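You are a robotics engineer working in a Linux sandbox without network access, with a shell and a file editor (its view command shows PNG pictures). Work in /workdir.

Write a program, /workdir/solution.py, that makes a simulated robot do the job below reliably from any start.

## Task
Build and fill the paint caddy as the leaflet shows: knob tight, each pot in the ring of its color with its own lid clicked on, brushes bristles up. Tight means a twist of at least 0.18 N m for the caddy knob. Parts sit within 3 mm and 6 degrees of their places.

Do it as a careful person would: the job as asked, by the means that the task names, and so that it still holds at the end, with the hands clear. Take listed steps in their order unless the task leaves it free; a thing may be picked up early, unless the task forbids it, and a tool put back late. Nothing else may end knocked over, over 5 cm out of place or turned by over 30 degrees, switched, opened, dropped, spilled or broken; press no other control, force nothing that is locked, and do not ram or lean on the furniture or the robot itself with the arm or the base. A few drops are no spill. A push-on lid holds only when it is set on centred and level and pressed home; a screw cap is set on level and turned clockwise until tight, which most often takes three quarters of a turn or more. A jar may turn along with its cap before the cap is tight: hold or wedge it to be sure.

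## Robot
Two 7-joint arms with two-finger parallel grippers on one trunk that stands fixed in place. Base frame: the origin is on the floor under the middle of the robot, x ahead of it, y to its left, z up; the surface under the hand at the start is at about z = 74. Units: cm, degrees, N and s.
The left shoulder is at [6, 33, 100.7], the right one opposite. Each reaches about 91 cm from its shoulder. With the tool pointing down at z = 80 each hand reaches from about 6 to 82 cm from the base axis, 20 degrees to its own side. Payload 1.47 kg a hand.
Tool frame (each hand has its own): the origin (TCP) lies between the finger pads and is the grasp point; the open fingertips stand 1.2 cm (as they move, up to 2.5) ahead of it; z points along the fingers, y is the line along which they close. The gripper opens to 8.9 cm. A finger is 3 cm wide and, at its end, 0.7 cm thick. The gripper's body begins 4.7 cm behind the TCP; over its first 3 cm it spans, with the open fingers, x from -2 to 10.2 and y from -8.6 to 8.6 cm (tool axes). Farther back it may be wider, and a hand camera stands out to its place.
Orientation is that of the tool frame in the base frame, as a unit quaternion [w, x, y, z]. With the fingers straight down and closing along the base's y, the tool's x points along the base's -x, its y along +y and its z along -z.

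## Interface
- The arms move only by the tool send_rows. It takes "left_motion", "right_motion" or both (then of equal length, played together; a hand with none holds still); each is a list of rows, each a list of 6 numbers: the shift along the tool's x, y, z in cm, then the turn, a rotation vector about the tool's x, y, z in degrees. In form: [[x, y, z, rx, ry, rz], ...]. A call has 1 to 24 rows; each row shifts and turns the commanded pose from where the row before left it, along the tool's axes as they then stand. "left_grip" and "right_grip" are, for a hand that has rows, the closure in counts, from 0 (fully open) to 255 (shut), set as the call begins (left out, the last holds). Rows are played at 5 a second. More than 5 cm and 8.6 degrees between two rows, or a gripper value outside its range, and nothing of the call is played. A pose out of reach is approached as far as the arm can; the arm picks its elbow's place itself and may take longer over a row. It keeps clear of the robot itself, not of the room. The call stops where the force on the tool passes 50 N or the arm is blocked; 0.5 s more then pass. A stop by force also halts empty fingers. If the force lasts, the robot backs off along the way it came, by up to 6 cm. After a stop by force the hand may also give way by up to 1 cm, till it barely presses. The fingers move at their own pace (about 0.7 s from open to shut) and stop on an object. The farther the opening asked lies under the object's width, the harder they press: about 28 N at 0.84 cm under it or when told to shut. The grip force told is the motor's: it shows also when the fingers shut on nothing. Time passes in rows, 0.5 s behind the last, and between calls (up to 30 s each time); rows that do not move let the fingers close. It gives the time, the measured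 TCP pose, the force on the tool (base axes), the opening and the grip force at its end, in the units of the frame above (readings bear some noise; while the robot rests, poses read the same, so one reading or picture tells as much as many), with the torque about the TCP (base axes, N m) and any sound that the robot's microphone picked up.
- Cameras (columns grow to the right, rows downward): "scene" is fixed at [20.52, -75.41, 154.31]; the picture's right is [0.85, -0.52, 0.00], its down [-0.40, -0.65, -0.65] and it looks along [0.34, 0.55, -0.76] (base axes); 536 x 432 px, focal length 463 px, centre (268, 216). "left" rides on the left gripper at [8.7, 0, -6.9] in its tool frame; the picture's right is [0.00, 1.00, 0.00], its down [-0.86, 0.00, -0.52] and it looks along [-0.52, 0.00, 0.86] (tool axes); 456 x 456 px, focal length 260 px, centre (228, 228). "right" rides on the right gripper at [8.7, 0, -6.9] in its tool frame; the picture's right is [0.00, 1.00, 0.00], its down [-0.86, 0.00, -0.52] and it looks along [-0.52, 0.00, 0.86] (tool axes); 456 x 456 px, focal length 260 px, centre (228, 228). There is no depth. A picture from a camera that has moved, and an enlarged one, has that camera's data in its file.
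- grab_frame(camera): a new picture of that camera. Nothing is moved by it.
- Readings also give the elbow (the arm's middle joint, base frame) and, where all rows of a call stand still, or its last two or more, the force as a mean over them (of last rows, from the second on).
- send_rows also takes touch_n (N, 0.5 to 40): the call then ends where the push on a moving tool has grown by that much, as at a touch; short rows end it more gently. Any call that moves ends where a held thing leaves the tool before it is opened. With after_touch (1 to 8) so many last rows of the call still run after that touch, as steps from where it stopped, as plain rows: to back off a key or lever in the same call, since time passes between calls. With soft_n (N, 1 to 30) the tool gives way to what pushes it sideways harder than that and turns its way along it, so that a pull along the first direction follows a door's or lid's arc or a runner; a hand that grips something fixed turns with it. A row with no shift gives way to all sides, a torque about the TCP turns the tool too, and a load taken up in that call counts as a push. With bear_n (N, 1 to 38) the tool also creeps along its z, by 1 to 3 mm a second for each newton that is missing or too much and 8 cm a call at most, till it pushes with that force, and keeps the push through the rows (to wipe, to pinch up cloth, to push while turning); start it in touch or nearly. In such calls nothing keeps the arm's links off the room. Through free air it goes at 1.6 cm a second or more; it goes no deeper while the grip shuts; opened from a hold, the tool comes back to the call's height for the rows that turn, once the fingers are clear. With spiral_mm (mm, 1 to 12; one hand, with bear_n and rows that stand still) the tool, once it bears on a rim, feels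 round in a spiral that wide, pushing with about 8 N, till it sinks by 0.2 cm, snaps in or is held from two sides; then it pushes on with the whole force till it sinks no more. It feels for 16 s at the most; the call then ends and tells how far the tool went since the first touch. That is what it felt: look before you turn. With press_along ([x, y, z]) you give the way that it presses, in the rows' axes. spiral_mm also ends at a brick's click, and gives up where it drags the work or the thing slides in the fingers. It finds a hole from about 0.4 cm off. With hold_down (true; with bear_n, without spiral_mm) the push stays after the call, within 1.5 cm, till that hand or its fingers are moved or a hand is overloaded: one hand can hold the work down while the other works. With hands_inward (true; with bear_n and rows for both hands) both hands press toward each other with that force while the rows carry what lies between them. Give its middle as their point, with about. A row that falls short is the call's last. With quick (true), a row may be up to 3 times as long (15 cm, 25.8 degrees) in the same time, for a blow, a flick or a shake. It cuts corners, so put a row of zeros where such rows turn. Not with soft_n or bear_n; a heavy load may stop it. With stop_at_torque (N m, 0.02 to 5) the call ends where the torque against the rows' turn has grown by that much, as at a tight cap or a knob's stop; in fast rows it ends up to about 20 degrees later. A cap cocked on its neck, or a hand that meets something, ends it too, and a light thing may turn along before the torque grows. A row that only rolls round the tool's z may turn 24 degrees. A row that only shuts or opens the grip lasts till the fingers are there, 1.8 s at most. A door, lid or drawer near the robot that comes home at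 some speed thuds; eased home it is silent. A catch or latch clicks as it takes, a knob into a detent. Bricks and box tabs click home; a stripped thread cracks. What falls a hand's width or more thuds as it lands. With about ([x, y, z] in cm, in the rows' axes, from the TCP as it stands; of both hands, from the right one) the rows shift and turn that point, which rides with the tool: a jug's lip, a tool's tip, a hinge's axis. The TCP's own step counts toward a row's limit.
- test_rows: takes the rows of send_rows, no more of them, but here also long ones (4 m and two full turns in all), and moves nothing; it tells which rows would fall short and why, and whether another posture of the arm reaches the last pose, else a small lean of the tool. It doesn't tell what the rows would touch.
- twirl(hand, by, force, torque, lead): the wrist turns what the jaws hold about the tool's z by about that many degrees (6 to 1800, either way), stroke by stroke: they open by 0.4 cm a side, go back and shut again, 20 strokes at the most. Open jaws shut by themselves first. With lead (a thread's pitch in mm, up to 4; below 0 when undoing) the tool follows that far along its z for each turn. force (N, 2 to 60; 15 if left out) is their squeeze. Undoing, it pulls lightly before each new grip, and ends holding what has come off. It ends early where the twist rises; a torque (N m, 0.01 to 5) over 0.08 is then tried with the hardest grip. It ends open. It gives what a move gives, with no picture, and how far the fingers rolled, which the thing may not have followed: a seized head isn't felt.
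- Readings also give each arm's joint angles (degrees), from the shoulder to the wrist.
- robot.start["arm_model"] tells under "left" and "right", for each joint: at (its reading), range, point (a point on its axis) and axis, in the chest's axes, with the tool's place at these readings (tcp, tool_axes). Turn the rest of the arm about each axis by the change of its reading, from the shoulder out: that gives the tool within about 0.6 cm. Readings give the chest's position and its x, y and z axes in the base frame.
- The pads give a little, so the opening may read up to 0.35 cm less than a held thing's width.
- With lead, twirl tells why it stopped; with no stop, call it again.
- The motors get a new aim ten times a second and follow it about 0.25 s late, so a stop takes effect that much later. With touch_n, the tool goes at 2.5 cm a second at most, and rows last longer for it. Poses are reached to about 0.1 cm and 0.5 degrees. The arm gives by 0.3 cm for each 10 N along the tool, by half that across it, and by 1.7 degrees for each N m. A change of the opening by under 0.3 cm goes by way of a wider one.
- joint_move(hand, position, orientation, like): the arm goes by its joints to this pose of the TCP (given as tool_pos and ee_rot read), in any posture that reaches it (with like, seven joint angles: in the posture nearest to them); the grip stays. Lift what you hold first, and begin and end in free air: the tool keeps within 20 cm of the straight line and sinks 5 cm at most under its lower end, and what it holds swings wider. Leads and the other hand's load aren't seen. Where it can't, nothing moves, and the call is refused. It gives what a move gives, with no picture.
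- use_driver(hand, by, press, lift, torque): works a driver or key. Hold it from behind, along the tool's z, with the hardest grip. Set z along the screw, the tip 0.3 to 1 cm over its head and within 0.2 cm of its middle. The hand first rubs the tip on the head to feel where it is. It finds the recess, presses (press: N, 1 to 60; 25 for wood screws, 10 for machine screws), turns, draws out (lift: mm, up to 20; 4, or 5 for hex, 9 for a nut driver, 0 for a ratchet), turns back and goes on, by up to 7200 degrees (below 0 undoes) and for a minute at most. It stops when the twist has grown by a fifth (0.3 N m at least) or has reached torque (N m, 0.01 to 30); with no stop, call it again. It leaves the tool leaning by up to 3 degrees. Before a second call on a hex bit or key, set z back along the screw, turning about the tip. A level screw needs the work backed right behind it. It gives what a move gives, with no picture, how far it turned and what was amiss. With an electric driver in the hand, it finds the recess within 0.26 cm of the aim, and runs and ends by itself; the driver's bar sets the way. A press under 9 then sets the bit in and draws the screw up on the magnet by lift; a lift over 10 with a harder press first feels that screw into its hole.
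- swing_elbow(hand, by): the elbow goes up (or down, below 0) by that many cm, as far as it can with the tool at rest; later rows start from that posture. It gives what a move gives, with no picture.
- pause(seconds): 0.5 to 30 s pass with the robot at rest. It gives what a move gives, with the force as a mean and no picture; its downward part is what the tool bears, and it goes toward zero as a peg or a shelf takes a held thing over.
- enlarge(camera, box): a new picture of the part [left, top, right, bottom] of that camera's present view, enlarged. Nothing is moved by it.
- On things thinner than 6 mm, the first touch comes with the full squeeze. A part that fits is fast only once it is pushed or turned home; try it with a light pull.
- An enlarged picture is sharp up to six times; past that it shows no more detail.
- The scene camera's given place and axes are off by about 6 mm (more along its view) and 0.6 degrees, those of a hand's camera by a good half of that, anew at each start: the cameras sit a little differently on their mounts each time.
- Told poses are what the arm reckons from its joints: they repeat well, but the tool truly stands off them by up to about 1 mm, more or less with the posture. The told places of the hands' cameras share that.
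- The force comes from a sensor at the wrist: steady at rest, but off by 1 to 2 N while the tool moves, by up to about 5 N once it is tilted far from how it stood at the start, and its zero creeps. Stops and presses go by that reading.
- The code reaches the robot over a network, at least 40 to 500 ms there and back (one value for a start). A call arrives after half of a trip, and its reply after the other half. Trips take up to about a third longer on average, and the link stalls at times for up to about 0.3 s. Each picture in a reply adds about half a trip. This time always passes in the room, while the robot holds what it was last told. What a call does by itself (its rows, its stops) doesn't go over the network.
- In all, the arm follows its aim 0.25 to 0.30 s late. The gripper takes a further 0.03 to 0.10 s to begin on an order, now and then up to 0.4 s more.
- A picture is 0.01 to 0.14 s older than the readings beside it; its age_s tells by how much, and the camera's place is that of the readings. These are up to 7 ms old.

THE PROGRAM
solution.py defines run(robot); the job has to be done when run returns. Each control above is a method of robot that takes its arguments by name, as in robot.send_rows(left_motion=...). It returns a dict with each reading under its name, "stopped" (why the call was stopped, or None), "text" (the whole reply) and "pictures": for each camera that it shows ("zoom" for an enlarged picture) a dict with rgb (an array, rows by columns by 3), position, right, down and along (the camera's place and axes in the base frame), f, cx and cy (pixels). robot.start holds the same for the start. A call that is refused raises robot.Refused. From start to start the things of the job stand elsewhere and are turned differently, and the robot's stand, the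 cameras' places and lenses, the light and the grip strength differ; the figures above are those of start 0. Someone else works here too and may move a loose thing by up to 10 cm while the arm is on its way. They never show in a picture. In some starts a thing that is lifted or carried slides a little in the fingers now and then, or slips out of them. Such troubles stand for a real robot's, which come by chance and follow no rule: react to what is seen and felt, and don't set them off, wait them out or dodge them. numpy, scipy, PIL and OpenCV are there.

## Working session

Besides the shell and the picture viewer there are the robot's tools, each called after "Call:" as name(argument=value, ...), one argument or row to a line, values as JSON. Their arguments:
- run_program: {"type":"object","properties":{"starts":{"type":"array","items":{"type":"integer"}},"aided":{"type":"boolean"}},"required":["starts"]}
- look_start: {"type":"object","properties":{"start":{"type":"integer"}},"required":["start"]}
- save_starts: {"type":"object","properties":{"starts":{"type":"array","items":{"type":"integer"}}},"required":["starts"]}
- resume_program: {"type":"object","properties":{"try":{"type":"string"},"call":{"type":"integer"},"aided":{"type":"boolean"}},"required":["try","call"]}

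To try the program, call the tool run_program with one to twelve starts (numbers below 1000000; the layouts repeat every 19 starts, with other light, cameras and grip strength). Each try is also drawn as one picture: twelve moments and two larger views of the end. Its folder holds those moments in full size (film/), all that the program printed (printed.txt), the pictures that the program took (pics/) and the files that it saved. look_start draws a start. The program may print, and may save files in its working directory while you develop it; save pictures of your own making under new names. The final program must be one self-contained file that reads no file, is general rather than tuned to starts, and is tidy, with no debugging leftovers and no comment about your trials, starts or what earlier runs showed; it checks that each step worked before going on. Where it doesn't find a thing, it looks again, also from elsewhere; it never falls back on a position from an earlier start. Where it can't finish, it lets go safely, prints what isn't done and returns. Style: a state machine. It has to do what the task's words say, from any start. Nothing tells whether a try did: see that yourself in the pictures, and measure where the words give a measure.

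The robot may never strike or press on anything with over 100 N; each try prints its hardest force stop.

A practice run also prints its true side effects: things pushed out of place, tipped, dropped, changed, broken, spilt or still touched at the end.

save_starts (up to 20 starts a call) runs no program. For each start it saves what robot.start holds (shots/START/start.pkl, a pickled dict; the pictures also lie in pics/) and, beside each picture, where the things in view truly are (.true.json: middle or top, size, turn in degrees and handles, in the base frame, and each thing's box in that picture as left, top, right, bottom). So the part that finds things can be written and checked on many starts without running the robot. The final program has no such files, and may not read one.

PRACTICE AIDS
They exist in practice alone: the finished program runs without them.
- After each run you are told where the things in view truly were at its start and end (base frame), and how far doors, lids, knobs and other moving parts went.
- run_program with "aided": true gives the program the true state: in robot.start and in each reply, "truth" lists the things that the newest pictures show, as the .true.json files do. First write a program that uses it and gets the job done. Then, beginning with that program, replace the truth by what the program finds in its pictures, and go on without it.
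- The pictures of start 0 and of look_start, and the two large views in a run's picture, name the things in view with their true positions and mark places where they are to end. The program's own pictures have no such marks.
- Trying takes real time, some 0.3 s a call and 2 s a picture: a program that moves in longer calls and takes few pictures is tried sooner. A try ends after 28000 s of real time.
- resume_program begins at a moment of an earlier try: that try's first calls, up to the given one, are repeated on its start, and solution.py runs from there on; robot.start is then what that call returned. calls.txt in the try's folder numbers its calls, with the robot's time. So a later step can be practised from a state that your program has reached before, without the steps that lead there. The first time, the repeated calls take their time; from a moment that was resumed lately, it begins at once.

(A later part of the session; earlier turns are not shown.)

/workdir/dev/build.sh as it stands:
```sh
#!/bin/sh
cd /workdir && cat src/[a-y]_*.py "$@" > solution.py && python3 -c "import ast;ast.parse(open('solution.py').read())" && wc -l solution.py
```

```bash
cd /workdir && cat src/a_geometry.py
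```

```text
"""Builds and fills the paint caddy with two arms, guided by the hand cameras.

Lengths are in cm and angles in degrees. A pose is a 4 x 4 matrix in the robot's base frame; the
origin of a part is the middle of its underside and its z is its axis.
"""
import colorsys
import itertools
from dataclasses import dataclass, replace
from enum import Enum, auto
from functools import cached_property, lru_cache, partial

import cv2
import numpy as np
from scipy.ndimage import maximum_filter
from scipy.optimize import least_squares
from scipy.spatial import ConvexHull
from scipy.spatial.transform import Rotation

TABLE = 74.0
X, Y, Z = np.eye(3)


# --------------------------------------------------------------------------------------- poses

def rot(vector):
    """Rotation matrix (or matrices) of a rotation vector in degrees."""
    return Rotation.from_rotvec(np.asarray(vector, float), degrees=True).as_matrix()


def turn_of(matrix):
    return Rotation.from_matrix(matrix[:3, :3]).as_rotvec(degrees=True)


def pose(position=(0, 0, 0), axes=np.eye(3)):
    result = np.eye(4)
    result[:3, :3], result[:3, 3] = axes, position
    return result


def standing(x, y, yaw=0.0, z=TABLE):
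    return pose((x, y, z), rot(Z * yaw))


def inverse(frame):
    return pose(-frame[:3, 3] @ frame[:3, :3], frame[:3, :3].T)


def apply(frame, points):
    return np.asarray(points, float) @ frame[:3, :3].T + frame[:3, 3]


def shifted(frame, shift):
    return pose(frame[:3, 3] + shift, frame[:3, :3])


def wrap(angle, period=360.0):
    return (angle + period / 2) % period - period / 2


def bearing(vector):
    return float(np.degrees(np.arctan2(vector[1], vector[0])))


def heading(angle):
    return np.array([np.cos(np.radians(angle)), np.sin(np.radians(angle)), 0.0])


def yaw_of(frame):
    return bearing(frame[:3, 0])


def tilt_of(frame):
    return float(np.degrees(np.arccos(np.clip(frame[2, 2], -1, 1))))


def apart(a, b):
    """Level distance between two poses."""
    return float(np.linalg.norm(a[:2, 3] - b[:2, 3]))


def angle_between(a, b):
    return float(np.linalg.norm(turn_of(inverse(a) @ b)))


def close(a, b, within, turned):
    """Whether two poses differ by less than this distance and this angle."""
    return np.linalg.norm(a[:3, 3] - b[:3, 3]) < within and angle_between(a, b) < turned


def attitude(yaw, lean=0.0):
    """Tool axes: fingers down, camera towards yaw, fingers swung towards the camera's side by lean."""
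    return rot(Z * yaw) @ rot(-Y * lean) @ np.diag([1.0, -1.0, -1.0])


def spread(low, high, step):
    """Evenly spaced values that cover low to high, at most step apart."""
    return np.linspace(low, high, int(np.ceil((high - low) / step - 1e-9)) + 1)


# -------------------------------------------------------------------------------------- shapes

class Shape:
    """What a thing fills and which edges it shows, in its own frame.

    solids: upright cones (x, y, foot z, foot radius, top z, top radius).
    circles: level edges (x, y, z, radius). lines: straight edges (start, end).
    face: height of the circles by which the thing is spotted from above.
    period: the least turn about its axis that leaves it as it was, 0 for a round thing.
    bore: the radius of the hole through a tube, which is the same upside down.
    lying: its tilt when it lies on its side. sides: the solids whose flanks show, if not all.
    """

    def __init__(self, solids=(), circles=(), lines=(), face=None, period=0, bore=0.0, lying=90, spacing=0.3,
                 sides=None):
        self.solids = np.array(solids, float).reshape(-1, 6)
        self.sides = self.solids if sides is None else np.array(sides, float).reshape(-1, 6)
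        self.face, self.period, self.lying, self.spacing = face, period, lying, spacing
        self.bore, self.reversible = bore, bore > 0
        points, tangents = [np.zeros((0, 3))], [np.zeros((0, 3))]
        for x, y, z, radius in circles:
            count = int(np.clip(2 * np.pi * radius / spacing, 20, 120))
            out = np.array([heading(a) for a in np.arange(count) * 360 / count])
            points.append((x, y, z) + radius * out)
            tangents.append(np.cross(Z, out))
        for start, end in np.array(lines, float).reshape(-1, 2, 3):
            points.append(self.along(start, end))
            tangents.append(np.tile((end - start) / np.linalg.norm(end - start), (len(points[-1]), 1)))
        self.points, self.tangents = np.vstack(points), np.vstack(tangents)
        self.height = max(self.solids[:, 4].max(initial=0), face or 0)
        self.radius = (np.hypot(*self.solids[:, :2].T) + self.solids[:, [3, 5]].max(1)).max(initial=0)
        self.middle, self.size = Z * self.height / 2, np.hypot(self.radius, self.height / 2)

    def along(self, start, end):
        count = max(2, int(np.linalg.norm(end - start) / self.spacing))
        return start + np.outer((np.arange(count) + 0.5) / count, end - start)

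    def outline(self, eye):
        """Points and tangents of the edges and flanks that show from eye."""
        points, tangents = [self.points], [self.tangents]
        for x, y, z0, r0, z1, r1 in self.sides:
            towards = eye[:2] - (x, y)
            distance = np.linalg.norm(towards)
            if distance > 1.5 * max(r0, r1):
                swing = np.degrees(np.arccos(max(r0, r1) / distance))
                for side in (heading(bearing(towards) + swing), heading(bearing(towards) - swing)):
                    start, end = (x, y, z0) + r0 * side, (x, y, z1) + r1 * side
                    points.append(self.along(start, end))
                    tangents.append(np.tile((end - start) / np.linalg.norm(end - start), (len(points[-1]), 1)))
        points, tangents = np.vstack(points), np.vstack(tangents)
        shown = ~self.hides(points, eye, -0.04)
        if self.bore and not 0 < eye[2] < self.height:
            mouth = points + (eye - points) * (self.height * (eye[2] > 0) - points[:, 2:]) / (eye[2] - points[:, 2:])
            shown |= np.maximum(np.hypot(*points[:, :2].T), np.hypot(*mouth[:, :2].T) + 0.08) < self.bore + 0.01
        return points[shown], tangents[shown]

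    def hides(self, points, eye, grown):
        """Which points lie behind the solids, grown by so much, as seen from eye."""
        x, y, z0, r0, z1, r1 = self.solids.T
        ray = eye - points
        rise = np.where(abs(ray[:, 2:]) < 1e-6, 1e-6, ray[:, 2:])
        ends = (z0 - grown - points[:, 2:]) / rise, (z1 + grown - points[:, 2:]) / rise
        first, last = np.maximum(np.minimum(*ends), 0), np.minimum(np.maximum(*ends), 1)
        dx, dy = points[:, :1] - x, points[:, 1:2] - y
        nearest = -(dx * ray[:, :1] + dy * ray[:, 1:2]) / (ray[:, :1] ** 2 + ray[:, 1:2] ** 2 + 1e-9)
        t = np.clip(nearest, first, last)
        gap = np.hypot(dx + t * ray[:, :1], dy + t * ray[:, 1:2])
        return ((first < last) & (gap < np.minimum(r0, r1) + grown)).any(1)

    def distance(self, points):
        """How far each point keeps from the solids, which are taken down to the table."""
        x, y, _, r0, top, r1 = self.solids.T
        aside = np.hypot(points[:, :1] - x, points[:, 1:2] - y) - np.maximum(r0, r1)
        above = points[:, 2:] - top
        return np.where((aside > 0) & (above > 0), np.hypot(aside, above), np.maximum(aside, above)).min(1)

    @cached_property
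    def skin(self):
        """Points all over the solids."""
        rings = [(x, y, z, max(r0, r1)) for x, y, z0, r0, z1, r1 in self.solids for z in spread(z0, z1, 1.0)]
        rings += [(x, y, z, r0 / 2) for x, y, z0, r0, z1, _ in self.solids if r0 > 1.2 for z in (z0, z1)]
        return np.array([(x, y, z) + radius * heading(a) for x, y, z, radius in rings for a in range(0, 360, 30)])

    @cached_property
    def symmetries(self):
        """The turns that leave it as it was."""
        spins = [standing(0, 0, yaw, 0) for yaw in np.arange(0, 360, self.period or 7.5)]
        return spins + [self.flip @ spin for spin in spins if self.reversible]

    @property
    def flip(self):
        """The turn that stands it on its head."""
        return pose(Z * self.height, rot(Y * 180))


class Block(Shape):
    """A convex thing that stands on the table, given by its corners and the edges that it shows."""

    def __init__(self, corners, lines, **traits):
        super().__init__(lines=lines, **traits)
        corners = np.array(corners, float)
        planes = np.unique(ConvexHull(corners).equations.round(6), axis=0)
        self.planes = planes[planes[:, 2] > -0.99]
        self.height, self.radius = corners[:, 2].max(), np.hypot(*corners[:, :2].T).max()

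    def gaps(self, points):
        return points @ self.planes[:, :3].T + self.planes[:, 3]

    def distance(self, points):
        return self.gaps(points).max(1)

    def hides(self, points, eye, grown):
        rates = (eye - points) @ self.planes[:, :3].T + 1e-9
        crossings = (grown - self.gaps(points)) / rates
        return np.where(rates < 0, crossings, 0).max(1).clip(0) < np.where(rates > 0, crossings, 1).min(1).clip(max=1)


def rod(z0, z1, radius, x=0.0, y=0.0):
    return x, y, z0, radius, z1, radius


def rims(*pairs, x=0.0, y=0.0):
    return [(x, y, z, radius) for z, radius in pairs]


def corners_of(half_x, half_y, z):
    return [(x * half_x, y * half_y, z) for x, y in ((1, 1), (-1, 1), (-1, -1), (1, -1))]


def rectangle(half_x, half_y, z):
    corners = corners_of(half_x, half_y, z)
    return list(zip(corners, corners[1:] + corners[:1]))


def tube(radius, height, bore=0.755):
    edges = rims((0, radius), (0, 0.84), (0.08, bore), (height, radius), (height, 0.84), (height - 0.08, bore))
    return Shape([rod(0.06, height - 0.06, radius)], edges, face=height, bore=bore)


HUES = {"red": 355, "orange": 24, "yellow": 51, "green": 130, "blue": 221, "purple": 273}
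RINGS = {colour: 7.3 * heading(-90 + 60 * k)[:2] for k, colour in enumerate(HUES)}
SOCKETS = [3.2 * heading(45 + 90 * k)[:2] for k in range(4)]
DECK, RING_TOP, SOCKET_TOP, POST_TOP, STUD_TOP = 1.8, 3.0, 2.8, 12.6, 14.0
RACK_FLOOR, RACK_TOP, RACK_HOLES = 0.6, 4.5, (-8.25, -2.75, 2.75, 8.25)

BASE = Shape(
    [rod(0, 1.63, 10.2), rod(DECK, POST_TOP, 0.65), rod(POST_TOP, STUD_TOP, 0.3)]
    + [rod(DECK, RING_TOP, 2.25, x, y) for x, y in RINGS.values()]
    + [rod(DECK, SOCKET_TOP, 0.98, x, y) for x, y in SOCKETS],
    rims((1.63, 10.2))
    + [c for x, y in RINGS.values() for c in rims((DECK, 2.25), (RING_TOP, 2.25), x=x, y=y)]
    + [c for x, y in SOCKETS for c in rims((DECK, 0.98), (SOCKET_TOP, 0.98), x=x, y=y)],
    face=1.63, period=360, spacing=0.4, sides=())
HOLDER = Shape(
    [rod(0, 1.8, 1.3)] + [rod(0, 0.6, 1.12, x, y) for x, y in SOCKETS],
    [c for x, y in SOCKETS for c in rims((0, 1.12), (0.7, 1.12), (0.58, 0.72), x=x, y=y)],
    rectangle(1.15, 1.15, 1.8) + rectangle(0.6, 0.6, 1.8), face=0.7, period=90, sides=())
SPACER = tube(1.16, 5.2)
GRIP = tube(1.36, 4.0)
KNOB = Shape([rod(0, 1.4, 1.2), rod(1.4, 2.4, 1.5)], rims((0, 1.2), (1.4, 1.5), (2.4, 1.5)),
             face=2.4, lying=80, spacing=0.2)
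POT = Shape([rod(0, 3.0, 1.8), rod(3.0, 3.8, 1.72)],
            rims((0.13, 1.8), (3.03, 1.72), (3.8, 1.72), (3.8, 1.47)), face=3.8)
LID = Shape([rod(0, 1.05, 2.05)], rims((0, 2.05), (0, 1.76), (1.05, 2.05)), face=1.05, spacing=0.25)
BRUSH = Shape(
    [(0, 0, 0, 0.54, 4.0, 0.645), (0, 0, 4.0, 0.645, 11.1, 0.62), (0, 0, 11.1, 0.63, 14.2, 0.56),
     (0, 0, 14.2, 0.55, 15.0, 0.62), (0, 0, 15.0, 0.62, 16.1, 0.46), (0, 0, 16.1, 0.46, 17.1, 0.13)],
    rims((0, 0.54), (11.1, 0.63), (14.2, 0.56), (17.1, 0.13)), spacing=0.5)
RACK = Block(corners_of(11.2, 2.25, 0) + corners_of(11.2, 2.25, RACK_TOP),
             rectangle(11.2, 2.25, 0) + rectangle(11.2, 2.25, RACK_TOP), face=RACK_TOP, period=180, spacing=0.4)
LEAFLET = Block([(x, y, z) for x, z in ((0, 0), (15.5, 27), (20.5, 27), (20.5, 0)) for y in (-21, 21)],
                [((0, -21, 0), (0, 21, 0))] + [((0, y, 0), (10.9, y, 19)) for y in (-21, 21)], spacing=1.5)


def gaps_to(points, shape, frame):
    """How far each point keeps from a thing and from the room under it."""
    if frame[2, 2] > 0.99:
        return shape.distance(apply(inverse(frame), points))
    return Shape([rod(0, z, 0.15, x, y) for x, y, z in apply(frame, shape.skin)]).distance(points)


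def clearance(points, obstacles, enough):
    """How far the points keep from the obstacles, up to enough."""
    least = enough
    for shape, frame in obstacles:
        sine, cosine = np.hypot(*frame[:2, 2]), max(frame[2, 2], 0)
        near = points[points[:, 2] < frame[2, 3] + cosine * shape.height + sine * shape.radius + least]
        near = near[np.hypot(*(near[:, :2] - frame[:2, 3]).T) < shape.radius + sine * shape.height + least]
        if len(near):
            least = min(least, gaps_to(near, shape, frame).min())
    return least


# ------------------------------------------------------------------------------------- gripper

FULL_OPENING = 8.89
PALM = 10                       # the blocks before this one are the fingers
CAMERA = pose((8.7, 0, -6.9), rot(-Y * 31.2) @ rot(Z * 90))


def fingertip(opening):
    """How far the fingertips stand ahead of the tool's origin."""
    return np.sqrt(5.5 ** 2 - (opening / 2 - 0.9) ** 2) - 3.0


def gripper_blocks(opening):
    """The hand as convex blocks, each given by the corners of its two end faces (tool axes)."""
    half, tip = opening / 2, fingertip(opening)

    def level(x0, x1, y0, y1, z):
        return [(x0, y0, z), (x1, y0, z), (x1, y1, z), (x0, y1, z)]

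    def span(x, y0, y1, z):
        return level(-x, x, half + y0, half + y1, tip + z)

    finger = np.array([(span(1.5, 0, 0.7, 0), span(1.5, 0, 0.7, -0.8)),
                       (span(1.5, 0, 1.3, -0.8), span(1.5, 0, 1.3, -3.9)),
                       (span(1.4, 0.3, 1.7, -3.9), span(1.4, 0.3, 3.5, -5.5)),
                       (span(1.4, 0.3, 3.5, -5.5), span(0.9, 0.3, 5.05, -6.7)),
                       (span(0.7, 2.0, 5.05, -6.7), span(0.7, 2.0, 4.6, -9.0))])
    body = np.array([(level(-2.4, 2.4, -5, 5, -4.7), level(-3.7, 3.7, -5, 5, -15.5)),
                     (level(-4.2, 4.2, -5.2, 5.2, -15.5), level(-4.8, 4.8, -5.2, 5.2, -24.7)),
                     (level(-5.5, -3, -1.7, 1.7, -8.1), level(-5.5, -3, -1.7, 1.7, -12)),
                     (level(3.2, 4.2, -0.6, 0.6, -11.4), level(8, 9, -0.6, 0.6, -8.4)),
                     (level(7.5, 11.3, -1.4, 1.4, -6.5), level(7.5, 11.3, -1.4, 1.4, -10.2))])
    return np.concatenate([finger, finger * (1, -1, 1), body])


@lru_cache(maxsize=None)
def gripper_skin(opening):
    """Points all over the hand, closer together near the fingertips."""
    points = []
    for front, back in gripper_blocks(opening):
        step = 0.7 if front[0, 2] > -4.5 else 1.2 if front[0, 2] > -15 else 2.5
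        for t in spread(0, 1, step / np.linalg.norm(front - back, axis=1).max()):
            a, b, _, d = front + t * (back - front)
            for u, v in itertools.product(spread(0, 1, step / np.linalg.norm(b - a)),
                                          spread(0, 1, step / np.linalg.norm(d - a))):
                if t == 0 or u in (0, 1) or v in (0, 1):
                    points.append(a + u * (b - a) + v * (d - a))
    return np.array(points)
```

```bash
cd /workdir && cp -r src src_029 && sh dev/build.sh && awk 'length>120' solution.py | wc -l && python3 dev/unused.py; grep -n -i "debug\|start [0-9]\|trial\|open(\|pickle\|truth" solution.py; python3 -m pyflakes solution.py 2>&1 | head; md5sum solution.py
```

```text
2313 solution.py
0
python3.13: No module named pyflakes
3adafdefe3bd09f6a19a93c00bf6145d  solution.py
```

Call:
run_program(
  starts=[142,143,144,145,146,147,148,149,150,151,152,153],
)

```text
start 142: the program ran to its end; ended at 1045 s after 540 calls; force stops 0; side effects: none; picture: runs/030_start142/film.png
truly, at the start (base frame, cm): caddy base middle [57.0, -7.0, 81.0], turned -90.0 degrees; red paint pot middle [59.4, 17.5, 75.9], turned 140.0 degrees; orange paint pot middle [78.5, 19.5, 75.9], turned 4.0 degrees; yellow paint pot middle [61.2, 8.0, 75.9], turned -115.0 degrees; green paint pot middle [80.2, 31.7, 75.9], turned -142.0 degrees; blue paint pot middle [34.4, 6.8, 75.9], turned 167.0 degrees; purple paint pot middle [37.1, 22.7, 75.9], turned -89.0 degrees; spacer tube middle [73.3, 4.4, 76.6], turned 73.0 degrees; brush holder middle [68.5, 32.1, 74.9], turned -101.0 degrees; carrying grip middle [48.8, 31.6, 76.0], turned 29.0 degrees; chubby brush middle [58.3, -25.3, 83.1], turned 102.0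 degrees; chubby brush middle [59.4, -30.7, 83.1], turned 172.0 degrees; chubby brush middle [60.5, -36.1, 83.1], turned -118.0 degrees; chubby brush middle [61.7, -41.5, 83.1], turned -48.0 degrees; red pot lid middle [46.9, -43.0, 74.6], turned -157.0 degrees; orange pot lid middle [48.2, -26.3, 74.6], turned -135.0 degrees
truly, at the end (base frame, cm): caddy base middle [57.0, -7.0, 81.0], turned -90.0 degrees; red paint pot middle [49.7, -6.9, 77.7], turned 124.0 degrees; orange paint pot middle [53.4, -13.2, 77.7], turned 33.0 degrees; yellow paint pot middle [60.7, -13.3, 77.7], turned -85.0 degrees; green paint pot middle [64.4, -6.9, 77.7], turned 90.0 degrees; blue paint pot middle [60.7, -0.6, 77.7], turned -125.0 degrees; purple paint pot middle [53.4, -0.6, 77.7], turned -74.0 degrees; spacer tube middle [57.0, -7.0, 78.4], turned 21.0 degrees; brush holder middle [57.0, -7.0, 81.9], turned 180.0 degrees; carrying grip middle [57.0, -7.0, 84.8], turned 15.0 degrees; chubby brush middle [59.3, -4.7, 84.3], turned 90.0 degrees; chubby brush middle [59.3, -9.3, 84.3], turned 175.0 degrees; chubby brush middle [54.8, -4.8, 84.3], turned -129.0 degrees; chubby brush middle [54.7, -9.2, 84.3], turned 7.0 degrees; red pot lid middle [49.7, -6.9, 79.5], turned -112.0 degrees; orange pot lid middle [53.4, -13.2, 79.5], turned -75.0 degrees
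The caddy is built and filled.

start 143: the program ran to its end; ended at 1168 s after 550 calls; force stops 0; side effects: none; picture: runs/030_start143/film.png
truly, at the start (base frame, cm): caddy base middle [58.4, -7.9, 81.0], turned -93.0 degrees; red paint pot middle [45.0, 7.6, 75.9], turned -34.0 degrees; orange paint pot middle [38.2, 2.5, 75.9], turned -138.0 degrees; yellow paint pot middle [63.9, 10.1, 75.9], turned 67.0 degrees; green paint pot middle [67.1, 28.4, 75.9], turned -55.0 degrees; blue paint pot middle [53.0, 27.1, 75.9], turned 122.0 degrees; purple paint pot middle [59.6, 35.0, 75.9], turned -59.0 degrees; spacer tube middle [40.1, 16.9, 76.6], turned 69.0 degrees; brush holder middle [62.1, 20.8, 74.9], turned 178.0 degrees; carrying grip middle [40.2, 36.6, 76.0], turned 56.0 degrees; chubby brush middle [62.1, -25.6, 83.1], turned 95.0 degrees; chubby brush middle [62.5, -31.1, 83.1], turned 165.0 degrees; chubby brush middle [63.0, -36.6, 83.1], turned -125.0 degrees; chubby brush middle [63.4, -42.1, 83.1], turned -55.0 degrees; red pot lid middle [36.2, -31.3, 74.6], turned -105.0 degrees; orange pot lid middle [71.2, -26.3, 74.6], turned -60.0 degrees
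truly, at the end (base frame, cm): caddy base middle [58.3, -7.9, 81.0], turned -93.0 degrees; red paint pot middle [51.1, -7.4, 77.7], turned -52.0 degrees; orange paint pot middle [54.4, -13.9, 77.7], turned -89.0 degrees; green paint pot middle [65.7, -8.3, 77.7], turned -81.0 degrees; blue paint pot middle [62.4, -1.7, 77.7], turned 50.0 degrees; purple paint pot middle [55.1, -1.3, 77.7], turned -92.0 degrees; spacer tube middle [58.3, -7.9, 78.4], turned 40.0 degrees; brush holder middle [58.4, -7.9, 81.9], turned 86.0 degrees; carrying grip middle [58.4, -7.9, 84.8], turned 83.0 degrees; chubby brush middle [60.8, -5.7, 84.3], turned 86.0 degrees; chubby brush middle [60.6, -10.3, 84.3], turned 66.0 degrees; chubby brush middle [56.3, -5.5, 84.3], turned -133.0 degrees; chubby brush middle [56.0, -10.0, 84.3], turned -3.0 degrees; red pot lid middle [51.1, -7.4, 79.5], turned 26.0 degrees; orange pot lid middle [54.4, -13.9, 79.5], turned 20.0 degrees; yellow pot lid middle [61.6, -14.3, 79.5], turned 121.0 degrees
The caddy is built and filled.

start 144: the program ran to its end; ended at 1070 s after 547 calls; force stops 0; side effects: none; picture: runs/030_start144/film.png
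truly, at the start (base frame, cm): caddy base middle [61.6, 0.9, 81.0], turned -91.0 degrees; red paint pot middle [75.9, 6.8, 75.9], turned -23.0 degrees; orange paint pot middle [75.3, 18.6, 75.9], turned 122.0 degrees; yellow paint pot middle [66.4, 35.0, 75.9], turned 57.0 degrees; green paint pot middle [86.7, 25.9, 75.9], turned 67.0 degrees; blue paint pot middle [37.8, 0.3, 75.9], turned 47.0 degrees; purple paint pot middle [43.4, 21.1, 75.9], turned -51.0 degrees; spacer tube middle [44.6, 1.6, 76.6], turned 158.0 degrees; brush holder middle [58.6, 25.2, 74.9], turned -168.0 degrees; carrying grip middle [77.4, -8.7, 76.0], turned -135.0 degrees; chubby brush middle [70.0, -19.7, 83.1], turned 90.0 degrees; chubby brush middle [70.0, -25.3, 83.1], turned 160.0 degrees; chubby brush middle [70.0, -30.8, 83.1], turned -130.0 degrees; chubby brush middle [70.0, -36.3, 83.1], turned -60.0 degrees; red pot lid middle [66.4, -44.3, 74.6], turned -130.0 degrees; orange pot lid middle [74.1, -43.4, 74.6], turned 76.0 degrees
truly, at the end (base frame, cm): caddy base middle [61.6, 0.9, 81.0], turned -91.0 degrees; red paint pot middle [54.4, 1.0, 77.7], turned -53.0 degrees; orange paint pot middle [57.9, -5.3, 77.7], turned 159.0 degrees; green paint pot middle [68.9, 0.9, 77.7], turned -7.0 degrees; blue paint pot middle [65.4, 7.3, 77.7], turned 9.0 degrees; purple paint pot middle [58.1, 7.3, 77.7], turned 61.0 degrees; spacer tube middle [61.6, 1.0, 78.4], turned 169.0 degrees; brush holder middle [61.6, 0.9, 81.9], turned 90.0 degrees; carrying grip middle [61.7, 1.0, 84.8], turned -99.0 degrees; chubby brush middle [64.0, 3.1, 84.3], turned 75.0 degrees; chubby brush middle [63.9, -1.4, 84.3], turned 70.0 degrees; chubby brush middle [59.5, 3.2, 84.3], turned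 -139.0 degrees; chubby brush middle [59.4, -1.3, 84.3], turned -15.0 degrees; red pot lid middle [54.4, 1.0, 79.5], turned -131.0 degrees; orange pot lid middle [57.9, -5.3, 79.5], turned -164.0 degrees; yellow pot lid middle [65.2, -5.3, 79.5], turned -126.0 degrees
The caddy is built and filled.

start 145: the program ran to its end; ended at 961 s after 532 calls; force stops 0; side effects: none; picture: runs/030_start145/film.png
truly, at the start (base frame, cm): caddy base middle [56.9, -9.2, 81.0], turned -91.0 degrees; red paint pot middle [47.6, 18.3, 75.9], turned -129.0 degrees; orange paint pot middle [42.3, 30.5, 75.9], turned -148.0 degrees; yellow paint pot middle [42.4, -2.1, 75.9], turned 15.0 degrees; green paint pot middle [55.3, 10.9, 75.9], turned 82.0 degrees; blue paint pot middle [30.6, 7.2, 75.9], turned 121.0 degrees; purple paint pot middle [61.5, 15.9, 75.9], turned 70.0 degrees; spacer tube middle [49.3, 9.9, 76.6], turned 66.0 degrees; brush holder middle [71.4, 19.7, 74.9], turned -70.0 degrees; carrying grip middle [69.3, 28.1, 76.0], turned 58.0 degrees; chubby brush middle [65.6, -24.5, 83.1], turned 92.0 degrees; chubby brush middle [65.8, -30.0, 83.1], turned 162.0 degrees; chubby brush middle [65.9, -35.5, 83.1], turned -128.0 degrees; chubby brush middle [66.1, -41.0, 83.1], turned -58.0 degrees; red pot lid middle [52.0, -25.0, 74.6], turned 39.0 degrees; orange pot lid middle [34.0, -32.9, 74.6], turned 131.0 degrees
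truly, at the end (base frame, cm): caddy base middle [56.9, -9.2, 81.0], turned -91.0 degrees; red paint pot middle [49.6, -9.0, 77.7], turned -138.0 degrees; orange paint pot middle [53.1, -15.4, 77.7], turned 75.0 degrees; green paint pot middle [64.2, -9.3, 77.7], turned 95.0 degrees; blue paint pot middle [60.7, -2.9, 77.7], turned 158.0 degrees; purple paint pot middle [53.4, -2.7, 77.7], turned -13.0 degrees; spacer tube middle [56.9, -9.2, 78.4], turned 72.0 degrees; brush holder middle [56.9, -9.1, 81.9], turned 179.0 degrees; carrying grip middle [56.9, -9.1, 84.8], turned 27.0 degrees; chubby brush middle [59.2, -6.9, 84.3], turned 89.0 degrees; chubby brush middle [59.2, -11.5, 84.3], turned 70.0 degrees; chubby brush middle [54.8, -6.9, 84.3], turned -130.0 degrees; chubby brush middle [54.5, -11.4, 84.4], turned -9.0 degrees; red pot lid middle [49.6, -9.0, 79.5], turned 38.0 degrees; orange pot lid middle [53.1, -15.4, 79.5], turned 40.0 degrees; yellow pot lid middle [60.4, -15.5, 79.5], turned -12.0 degrees
The caddy is built and filled.

start 146: the program ran to its end; ended at 1128 s after 585 calls; force stops 0; side effects: none; picture: runs/030_start146/film.png
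truly, at the start (base frame, cm): caddy base middle [55.3, -10.2, 81.0], turned -89.0 degrees; red paint pot middle [70.1, 4.6, 75.9], turned -67.0 degrees; orange paint pot middle [55.4, 22.2, 75.9], turned 51.0 degrees; yellow paint pot middle [57.7, 36.2, 75.9], turned 49.0 degrees; green paint pot middle [80.1, 28.3, 75.9], turned 128.0 degrees; blue paint pot middle [54.0, 5.0, 75.9], turned -78.0 degrees; purple paint pot middle [55.2, 13.8, 75.9], turned -150.0 degrees; spacer tube middle [66.9, 21.4, 76.6], turned 174.0 degrees; brush holder middle [38.2, 16.3, 74.9], turned -68.0 degrees; carrying grip middle [40.7, 29.4, 76.0], turned -90.0 degrees; chubby brush middle [66.0, -28.4, 83.1], turned 91.0 degrees; chubby brush middle [66.1, -33.9, 83.1], turned 161.0 degrees; chubby brush middle [66.3, -39.4, 83.1], turned -129.0 degrees; chubby brush middle [66.4, -44.9, 83.1], turned -59.0 degrees; red pot lid middle [46.1, -50.1, 74.6], turned -157.0 degrees; orange pot lid middle [50.2, -41.8, 74.6], turned 39.0 degrees
truly, at the end (base frame, cm): caddy base middle [55.3, -10.1, 81.0], turned -89.0 degrees; red paint pot middle [48.1, -10.2, 77.7], turned -14.0 degrees; orange paint pot middle [51.8, -16.5, 77.7], turned -8.0 degrees; yellow paint pot middle [59.1, -16.4, 77.7], turned 34.0 degrees; green paint pot middle [62.7, -10.0, 77.7], turned 39.0 degrees; blue paint pot middle [58.9, -3.8, 77.7], turned -123.0 degrees; purple paint pot middle [51.6, -3.9, 77.7], turned 136.0 degrees; spacer tube middle [55.3, -10.2, 78.4], turned 153.0 degrees; brush holder middle [55.3, -10.1, 81.9], turned 1.0 degrees; carrying grip middle [55.4, -10.1, 84.8], turned 2.0 degrees; chubby brush middle [57.5, -7.8, 84.3], turned 93.0 degrees; chubby brush middle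 [57.7, -12.5, 84.3], turned 73.0 degrees; chubby brush middle [53.0, -8.0, 84.3], turned -127.0 degrees; chubby brush middle [53.2, -12.5, 84.3], turned -5.0 degrees; red pot lid middle [48.1, -10.2, 79.5], turned -104.0 degrees; orange pot lid middle [51.8, -16.5, 79.5], turned 137.0 degrees
The caddy is built and filled.

start 147: the program ran to its end; ended at 1298 s after 561 calls; force stops 0; side effects: none; picture: runs/030_start147/film.png
truly, at the start (base frame, cm): caddy base middle [63.7, -3.1, 81.0], turned 79.0 degrees; red paint pot middle [76.2, 24.9, 75.9], turned 48.0 degrees; orange paint pot middle [48.0, -20.2, 75.9], turned 123.0 degrees; yellow paint pot middle [46.5, 14.0, 75.9], turned 173.0 degrees; green paint pot middle [54.5, 44.6, 75.9], turned 7.0 degrees; blue paint pot middle [56.3, 34.0, 75.9], turned -147.0 degrees; purple paint pot middle [70.7, 37.4, 75.9], turned -84.0 degrees; spacer tube middle [77.5, 12.8, 76.6], turned 167.0 degrees; brush holder middle [65.9, 22.2, 74.9], turned -110.0 degrees; carrying grip middle [66.3, 30.6, 76.0], turned 28.0 degrees; chubby brush middle [69.9, -24.4, 83.1], turned 80.0 degrees; chubby brush middle [68.9, -29.8, 83.1], turned 150.0 degrees; chubby brush middle [67.9, -35.3, 83.1], turned -140.0 degrees; chubby brush middle [66.9, -40.7, 83.1], turned -70.0 degrees; red pot lid middle [49.4, -39.9, 74.6], turned 151.0 degrees; orange pot lid middle [52.0, -29.6, 74.6], turned -52.0 degrees
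truly, at the end (base frame, cm): caddy base middle [63.7, -3.1, 81.0], turned 79.0 degrees; red paint pot middle [70.9, -4.5, 77.7], turned 15.0 degrees; orange paint pot middle [68.5, 2.4, 77.7], turned 97.0 degrees; yellow paint pot middle [61.4, 3.8, 77.7], turned 153.0 degrees; green paint pot middle [56.6, -1.6, 77.7], turned -51.0 degrees; blue paint pot middle [58.9, -8.5, 77.7], turned 126.0 degrees; spacer tube middle [63.7, -3.0, 78.4], turned 134.0 degrees; brush holder middle [63.7, -3.1, 81.9], turned 168.0 degrees; carrying grip middle [63.7, -3.1, 84.8], turned -8.0 degrees; chubby brush middle [66.4, -1.3, 84.3], turned 64.0 degrees; chubby brush middle [65.5, -5.7, 84.3], turned 59.0 degrees; chubby brush middle [62.0, -0.5, 84.3], turned -149.0 degrees; chubby brush middle [61.0, -4.8, 84.3], turned -26.0 degrees; red pot lid middle [70.9, -4.5, 79.5], turned -77.0 degrees; orange pot lid middle [68.5, 2.4, 79.5], turned 177.0 degrees; yellow pot lid middle [61.4, 3.8, 79.5], turned -99.0 degrees
The caddy is built and filled.

start 148: the program ran to its end; ended at 1269 s after 652 calls; force stops 0; side effects: none; picture: runs/030_start148/film.png
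truly, at the start (base frame, cm): caddy base middle [67.3, -6.7, 81.0], turned -89.0 degrees; red paint pot middle [60.4, 19.4, 75.9], turned -113.0 degrees; orange paint pot middle [51.5, 3.5, 75.9], turned 154.0 degrees; yellow paint pot middle [89.5, 18.2, 75.9], turned 24.0 degrees; green paint pot middle [48.4, 30.1, 75.9], turned 119.0 degrees; blue paint pot middle [75.3, 20.1, 75.9], turned 73.0 degrees; purple paint pot middle [45.3, 13.1, 75.9], turned -54.0 degrees; spacer tube middle [83.4, -10.7, 76.6], turned 41.0 degrees; brush holder middle [73.2, 37.8, 74.9], turned 71.0 degrees; carrying grip middle [68.6, 7.7, 76.0], turned 119.0 degrees; chubby brush middle [70.3, -24.4, 83.1], turned 106.0 degrees; chubby brush middle [71.8, -29.7, 83.1], turned 176.0 degrees; chubby brush middle [73.3, -35.0, 83.1], turned -114.0 degrees; chubby brush middle [74.8, -40.3, 83.1], turned -44.0 degrees; red pot lid middle [43.4, -31.4, 74.6], turned -1.0 degrees; orange pot lid middle [84.4, -37.0, 74.6], turned 103.0 degrees
truly, at the end (base frame, cm): caddy base middle [67.3, -6.7, 81.0], turned -89.0 degrees; red paint pot middle [60.0, -6.9, 77.7], turned -128.0 degrees; orange paint pot middle [63.7, -13.1, 77.7], turned -145.0 degrees; green paint pot middle [74.6, -6.6, 77.7], turned 97.0 degrees; blue paint pot middle [70.8, -0.4, 77.7], turned 6.0 degrees; purple paint pot middle [63.6, -0.4, 77.7], turned -121.0 degrees; spacer tube middle [67.2, -6.7, 78.4], turned 110.0 degrees; brush holder middle [67.2, -6.7, 81.9], turned 90.0 degrees; carrying grip middle [67.2, -6.7, 84.8], turned 148.0 degrees; chubby brush middle [69.6, -4.4, 84.3], turned -162.0 degrees; chubby brush middle [69.5, -8.9, 84.4], turned 178.0 degrees; chubby brush middle [65.0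, -4.5, 84.3], turned -135.0 degrees; chubby brush middle [65.0, -8.9, 84.3], turned 10.0 degrees; red pot lid middle [60.0, -6.9, 79.5], turned -30.0 degrees; orange pot lid middle [63.7, -13.1, 79.5], turned 156.0 degrees; yellow pot lid middle [71.0, -12.9, 79.5], turned 72.0 degrees
The caddy is built and filled.

start 149: the program ran to its end; ended at 1062 s after 544 calls; force stops 0; side effects: none; picture: runs/030_start149/film.png
truly, at the start (base frame, cm): caddy base middle [57.3, 4.0, 81.0], turned -93.0 degrees; red paint pot middle [80.5, 32.4, 75.9], turned 79.0 degrees; orange paint pot middle [36.7, 30.3, 75.9], turned -171.0 degrees; yellow paint pot middle [34.8, -4.2, 75.9], turned -150.0 degrees; green paint pot middle [43.4, 45.9, 75.9], turned 44.0 degrees; blue paint pot middle [56.5, 48.6, 75.9], turned 62.0 degrees; purple paint pot middle [43.2, 31.3, 75.9], turned -99.0 degrees; spacer tube middle [72.7, 4.9, 76.6], turned 170.0 degrees; brush holder middle [64.5, 25.9, 74.9], turned 153.0 degrees; carrying grip middle [56.7, 41.3, 76.0], turned 36.0 degrees; chubby brush middle [61.7, -15.8, 83.1], turned 88.0 degrees; chubby brush middle [61.5, -21.3, 83.1], turned 158.0 degrees; chubby brush middle [61.4, -26.8, 83.1], turned -132.0 degrees; chubby brush middle [61.2, -32.3, 83.1], turned -62.0 degrees; red pot lid middle [44.8, -27.9, 74.6], turned -176.0 degrees; orange pot lid middle [42.0, -3.8, 74.6], turned 179.0 degrees
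truly, at the end (base frame, cm): caddy base middle [57.2, 4.1, 81.0], turned -93.0 degrees; red paint pot middle [50.0, 4.5, 77.7], turned 38.0 degrees; orange paint pot middle [53.3, -2.0, 77.7], turned 43.0 degrees; yellow paint pot middle [60.6, -2.4, 77.7], turned -122.0 degrees; green paint pot middle [64.5, 3.7, 77.7], turned 72.0 degrees; blue paint pot middle [61.2, 10.2, 77.7], turned -23.0 degrees; purple paint pot middle [53.9, 10.6, 77.7], turned -19.0 degrees; spacer tube middle [57.2, 4.1, 78.4], turned 156.0 degrees; brush holder middle [57.2, 4.1, 81.9], turned 87.0 degrees; carrying grip middle [57.2, 4.1, 84.8], turned 19.0 degrees; chubby brush middle [59.7, 6.3, 84.3], turned 75.0 degrees; chubby brush middle [59.3, 1.8, 84.3], turned 70.0 degrees; chubby brush middle [55.2, 6.5, 84.3], turned 123.0 degrees; chubby brush middle [54.9, 2.0, 84.3], turned -22.0 degrees; red pot lid middle [50.0, 4.5, 79.5], turned -133.0 degrees; orange pot lid middle [53.3, -2.0, 79.5], turned -153.0 degrees
The caddy is built and filled.

start 150: the program ran to its end; ended at 1564 s after 756 calls; force stops 0; side effects: none; picture: runs/030_start150/film.png
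truly, at the start (base frame, cm): caddy base middle [66.3, -11.3, 81.0], turned 0.0 degrees; red paint pot middle [60.4, 7.1, 75.9], turned 142.0 degrees; orange paint pot middle [79.2, 28.7, 75.9], turned 83.0 degrees; yellow paint pot middle [78.9, 4.8, 75.9], turned 156.0 degrees; green paint pot middle [45.0, 5.6, 75.9], turned 49.0 degrees; blue paint pot middle [68.1, 12.6, 75.9], turned 99.0 degrees; purple paint pot middle [53.8, 23.6, 75.9], turned -98.0 degrees; spacer tube middle [54.7, 5.5, 76.6], turned 61.0 degrees; brush holder middle [66.7, 23.0, 74.9], turned 13.0 degrees; carrying grip middle [39.1, 15.8, 76.0], turned -68.0 degrees; chubby brush middle [66.7, -35.5, 83.1], turned 98.0 degrees; chubby brush middle [67.4, -40.9, 83.1], turned 168.0 degrees; chubby brush middle [68.1, -46.4, 83.1], turned -122.0 degrees; chubby brush middle [68.9, -51.8, 83.1], turned -52.0 degrees; red pot lid middle [34.0, -27.5, 74.6], turned -111.0 degrees; orange pot lid middle [53.6, -34.3, 74.6], turned -3.0 degrees
truly, at the end (base frame, cm): caddy base middle [66.4, -11.3, 81.0], turned 2.0 degrees; red paint pot middle [66.7, -18.6, 77.7], turned 159.0 degrees; orange paint pot middle [72.9, -14.7, 77.7], turned 7.0 degrees; yellow paint pot middle [72.6, -7.5, 77.7], turned 143.0 degrees; green paint pot middle [66.2, -4.0, 77.7], turned 27.0 degrees; blue paint pot middle [60.0, -7.8, 77.7], turned 123.0 degrees; purple paint pot middle [60.2, -15.1, 77.7], turned -105.0 degrees; spacer tube middle [66.4, -11.3, 78.4], turned 30.0 degrees; brush holder middle [66.3, -11.3, 81.9], turned 91.0 degrees; carrying grip middle [66.4, -11.3, 84.8], turned -81.0 degrees; chubby brush middle [68.6, -8.9, 84.3], turned -164.0 degrees; chubby brush middle [68.7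, -13.4, 84.3], turned 176.0 degrees; chubby brush middle [64.0, -9.1, 84.3], turned -127.0 degrees; chubby brush middle [64.2, -13.6, 84.3], turned 9.0 degrees; red pot lid middle [66.7, -18.6, 79.5], turned 21.0 degrees; orange pot lid middle [72.9, -14.7, 79.5], turned -9.0 degrees
Trouble: the right hand did not get where it was sent (stopped in row 10 (right hand): the held thing left the tool; the commanded pose is now the measured one)
Trouble: the right hand did not get where it was sent (stopped in row 18 (right hand): the held thing left the tool; the commanded pose is now the measured one)
Trouble: the red lid cannot be put in as it is held
The caddy is built and filled.

start 151: the program ran to its end; ended at 1072 s after 550 calls; force stops 0; side effects: none; picture: runs/030_start151/film.png
truly, at the start (base frame, cm): caddy base middle [59.1, 2.5, 81.0], turned -91.0 degrees; red paint pot middle [67.7, 52.1, 75.9], turned 24.0 degrees; orange paint pot middle [81.1, 25.8, 75.9], turned -164.0 degrees; yellow paint pot middle [41.0, 16.1, 75.9], turned 132.0 degrees; green paint pot middle [67.7, 19.2, 75.9], turned 92.0 degrees; blue paint pot middle [61.9, 34.1, 75.9], turned -1.0 degrees; purple paint pot middle [38.0, 43.4, 75.9], turned -43.0 degrees; spacer tube middle [59.5, 19.0, 76.6], turned -176.0 degrees; brush holder middle [38.6, 0.6, 74.9], turned 81.0 degrees; carrying grip middle [46.2, 22.6, 76.0], turned 130.0 degrees; chubby brush middle [63.8, -15.7, 83.1], turned 73.0 degrees; chubby brush middle [62.2, -21.0, 83.1], turned 143.0 degrees; chubby brush middle [60.6, -26.2, 83.1], turned -147.0 degrees; chubby brush middle [59.0, -31.5, 83.1], turned -77.0 degrees; red pot lid middle [51.5, -30.7, 74.6], turned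 -103.0 degrees; orange pot lid middle [37.5, -11.5, 74.6], turned 56.0 degrees
truly, at the end (base frame, cm): caddy base middle [59.1, 2.5, 81.0], turned -91.0 degrees; red paint pot middle [51.8, 2.7, 77.7], turned -22.0 degrees; orange paint pot middle [55.4, -3.7, 77.7], turned -104.0 degrees; green paint pot middle [66.4, 2.4, 77.7], turned 76.0 degrees; blue paint pot middle [62.9, 8.8, 77.7], turned 28.0 degrees; purple paint pot middle [55.6, 8.9, 77.7], turned 8.0 degrees; spacer tube middle [59.1, 2.5, 78.4], turned 173.0 degrees; brush holder middle [59.1, 2.5, 81.9], turned -1.0 degrees; carrying grip middle [59.1, 2.5, 84.8], turned 98.0 degrees; chubby brush middle [61.4, 4.8, 84.3], turned 74.0 degrees; chubby brush middle [61.4, 0.2, 84.3], turned 70.0 degrees; chubby brush middle [56.9, 4.7, 84.3], turned 124.0 degrees; chubby brush middle [56.8, 0.4, 84.3], turned -32.0 degrees; red pot lid middle [51.8, 2.7, 79.5], turned -36.0 degrees; orange pot lid middle [55.4, -3.7, 79.5], turned 108.0 degrees; yellow pot lid middle [62.7, -3.8, 79.5], turned 111.0 degrees
The caddy is built and filled.

start 152: the program ran to its end; ended at 1241 s after 533 calls; force stops 0; side effects: none; picture: runs/030_start152/film.png
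truly, at the start (base frame, cm): caddy base middle [60.5, -6.3, 81.0], turned -77.0 degrees; red paint pot middle [79.0, 26.1, 75.9], turned 150.0 degrees; orange paint pot middle [42.5, 34.7, 75.9], turned -114.0 degrees; yellow paint pot middle [36.9, -5.7, 75.9], turned -161.0 degrees; green paint pot middle [61.3, 15.1, 75.9], turned 85.0 degrees; blue paint pot middle [47.0, 10.6, 75.9], turned -38.0 degrees; purple paint pot middle [40.4, 24.6, 75.9], turned 172.0 degrees; spacer tube middle [43.2, 1.9, 76.6], turned 76.0 degrees; brush holder middle [69.5, 32.1, 74.9], turned 26.0 degrees; carrying grip middle [49.9, 19.0, 76.0], turned 149.0 degrees; chubby brush middle [67.8, -25.9, 83.1], turned 94.0 degrees; chubby brush middle [68.2, -31.4, 83.1], turned 164.0 degrees; chubby brush middle [68.6, -36.9, 83.1], turned -126.0 degrees; chubby brush middle [69.0, -42.3, 83.1], turned -56.0 degrees; red pot lid middle [56.9, -47.5, 74.6], turned -115.0 degrees; orange pot lid middle [42.0, -25.3, 74.6], turned -164.0 degrees
truly, at the end (base frame, cm): caddy base middle [60.5, -6.3, 81.0], turned -77.0 degrees; red paint pot middle [53.5, -7.9, 77.7], turned 140.0 degrees; yellow paint pot middle [65.5, -11.6, 77.7], turned -118.0 degrees; green paint pot middle [67.7, -4.6, 77.7], turned -29.0 degrees; blue paint pot middle [62.7, 0.7, 77.7], turned -93.0 degrees; purple paint pot middle [55.6, -0.9, 77.7], turned -92.0 degrees; spacer tube middle [60.5, -6.2, 78.4], turned 85.0 degrees; brush holder middle [60.5, -6.3, 81.9], turned -77.0 degrees; carrying grip middle [60.5, -6.2, 84.8], turned 174.0 degrees; chubby brush middle [62.2, -3.6, 84.3], turned 103.0 degrees; chubby brush middle [63.3, -7.9, 84.3], turned 82.0 degrees; chubby brush middle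 [57.9, -4.6, 84.3], turned -117.0 degrees; chubby brush middle [58.9, -8.9, 84.3], turned 12.0 degrees; red pot lid middle [53.5, -7.9, 79.5], turned -58.0 degrees; orange pot lid middle [58.4, -13.2, 79.5], turned 112.0 degrees; yellow pot lid middle [65.5, -11.6, 79.5], turned -74.0 degrees
The caddy is built and filled.

start 153: the program ran to its end; ended at 1184 s after 602 calls; force stops 0; side effects: none; picture: runs/030_start153/film.png
truly, at the start (base frame, cm): caddy base middle [62.0, -2.0, 81.0], turned -90.0 degrees; red paint pot middle [51.6, 33.0, 75.9], turned 59.0 degrees; orange paint pot middle [49.0, 25.0, 75.9], turned 117.0 degrees; yellow paint pot middle [65.0, 45.2, 75.9], turned 62.0 degrees; green paint pot middle [64.5, 28.9, 75.9], turned 97.0 degrees; blue paint pot middle [73.0, 24.7, 75.9], turned 160.0 degrees; purple paint pot middle [46.4, 8.2, 75.9], turned 66.0 degrees; spacer tube middle [43.5, -6.7, 76.6], turned 17.0 degrees; brush holder middle [61.4, 15.0, 74.9], turned -31.0 degrees; carrying grip middle [49.9, 18.6, 76.0], turned 4.0 degrees; chubby brush middle [64.3, -19.1, 83.1], turned 97.0 degrees; chubby brush middle [65.0, -24.6, 83.1], turned 167.0 degrees; chubby brush middle [65.7, -30.0, 83.1], turned -123.0 degrees; chubby brush middle [66.4, -35.5, 83.1], turned -53.0 degrees; red pot lid middle [55.1, -21.4, 74.6], turned -41.0 degrees; orange pot lid middle [72.6, -46.2, 74.6], turned 64.0 degrees
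truly, at the end (base frame, cm): caddy base middle [62.0, -2.0, 81.0], turned -90.0 degrees; red paint pot middle [54.8, -2.0, 77.7], turned 28.0 degrees; orange paint pot middle [58.4, -8.3, 77.7], turned 43.0 degrees; green paint pot middle [69.3, -1.9, 77.7], turned 68.0 degrees; blue paint pot middle [65.7, 4.3, 77.7], turned 92.0 degrees; purple paint pot middle [58.4, 4.3, 77.7], turned -1.0 degrees; spacer tube middle [62.0, -2.0, 78.4], turned -9.0 degrees; brush holder middle [62.0, -2.0, 81.9], turned -90.0 degrees; carrying grip middle [62.0, -2.0, 84.8], turned 5.0 degrees; chubby brush middle [64.3, 0.3, 84.3], turned 73.0 degrees; chubby brush middle [64.4, -4.2, 84.3], turned 69.0 degrees; chubby brush middle [59.8, 0.2, 84.3], turned -131.0 degrees; chubby brush middle [59.8, -4.3, 84.3], turned -1.0 degrees; red pot lid middle [54.8, -2.0, 79.5], turned -55.0 degrees; orange pot lid middle [58.4, -8.3, 79.5], turned 162.0 degrees; yellow pot lid middle [65.7, -8.3, 79.5], turned 127.0 degrees
The caddy is built and filled.
```

```bash
cd /workdir && cp solution.py solution_030_clean.py.bak && ls runs/030_start150 runs/030_start150/film && grep -c . runs/030_start150/calls.txt && grep twirl runs/030_start1*/calls.txt | cut -c1-120; tail -14 runs/030_start150/calls.txt; ls runs/030_start150/pics | sort -n | tail -8
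python3 - <<'EOF'
import glob,cv2,os,numpy as np
ims=[]
for s in range(142,154):
    fs=sorted(glob.glob(f'/workdir/runs/030_start{s}/pics/*.png'),key=lambda f:int(os.path.basename(f).split('_')[0]))
    im=cv2.resize(cv2.imread(fs[-2]),(400,400)); cv2.putText(im,str(s),(4,18),0,.6,(0,255,255),2); ims.append(im)
cv2.imwrite('/tmp/a.png',np.vstack([np.hstack(ims[i:i+4]) for i in (0,4,8)]))
EOF
```

```text
runs/030_start150:
calls.txt
film
film.png
pics
printed.txt
solution.py

runs/030_start150/film:
00_0s.png
01_48s.png
02_97s.png
03_135s.png
04_211s.png
05_301s.png
06_424s.png
07_711s.png
08_982s.png
09_1149s.png
10_1345s.png
11_1564s.png
756
runs/030_start142/calls.txt:155 338.7 s twirl
runs/030_start142/calls.txt:156 399.2 s twirl
runs/030_start142/calls.txt:157 433.7 s twirl
runs/030_start143/calls.txt:157 373.7 s twirl
runs/030_start143/calls.txt:158 434.9 s twirl
runs/030_start143/calls.txt:159 479.2 s twirl
runs/030_start144/calls.txt:156 347.0 s twirl
runs/030_start144/calls.txt:157 406.7 s twirl
runs/030_start144/calls.txt:158 439.2 s twirl
runs/030_start145/calls.txt:153 313.8 s twirl
runs/030_start145/calls.txt:154 374.2 s twirl
runs/030_start145/calls.txt:155 408.1 s twirl
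runs/030_start146/calls.txt:177 387.1 s twirl
runs/030_start146/calls.txt:178 447.9 s twirl
runs/030_start146/calls.txt:179 491.9 s twirl
runs/030_start147/calls.txt:159 405.9 s twirl
runs/030_start147/calls.txt:160 466.4 s twirl
runs/030_start147/calls.txt:161 500.6 s twirl
runs/030_start148/calls.txt:183 383.9 s twirl
runs/030_start148/calls.txt:184 444.0 s twirl
runs/030_start148/calls.txt:185 487.7 s twirl
runs/030_start149/calls.txt:149 329.3 s twirl
runs/030_start149/calls.txt:150 389.4 s twirl
runs/030_start149/calls.txt:151 422.8 s twirl
runs/030_start150/calls.txt:234 534.5 s twirl
runs/030_start150/calls.txt:235 596.2 s twirl
runs/030_start150/calls.txt:236 640.2 s twirl
runs/030_start151/calls.txt:147 335.1 s twirl
runs/030_start151/calls.txt:148 395.4 s twirl
runs/030_start151/calls.txt:149 427.9 s twirl
runs/030_start152/calls.txt:149 382.5 s twirl
runs/030_start152/calls.txt:150 442.6 s twirl
runs/030_start152/calls.txt:151 486.6 s twirl
runs/030_start153/calls.txt:211 446.3 s twirl
runs/030_start153/calls.txt:212 507.6 s twirl
runs/030_start153/calls.txt:213 541.1 s twirl
743 1534.7 s send_rows
744 1536.4 s send_rows
745 1536.6 s enlarge
746 1536.8 s enlarge
747 1541.7 s send_rows
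748 1541.9 s enlarge
749 1547.9 s send_rows
750 1548.8 s send_rows
751 1549.0 s enlarge
752 1555.0 s send_rows
753 1555.9 s send_rows
754 1556.0 s enlarge
755 1562.0 s send_rows
756 1563.7 s send_rows
800_zoom.json
800_zoom.png
802_zoom.json
802_zoom.png
805_zoom.json
805_zoom.png
808_zoom.json
808_zoom.png
```

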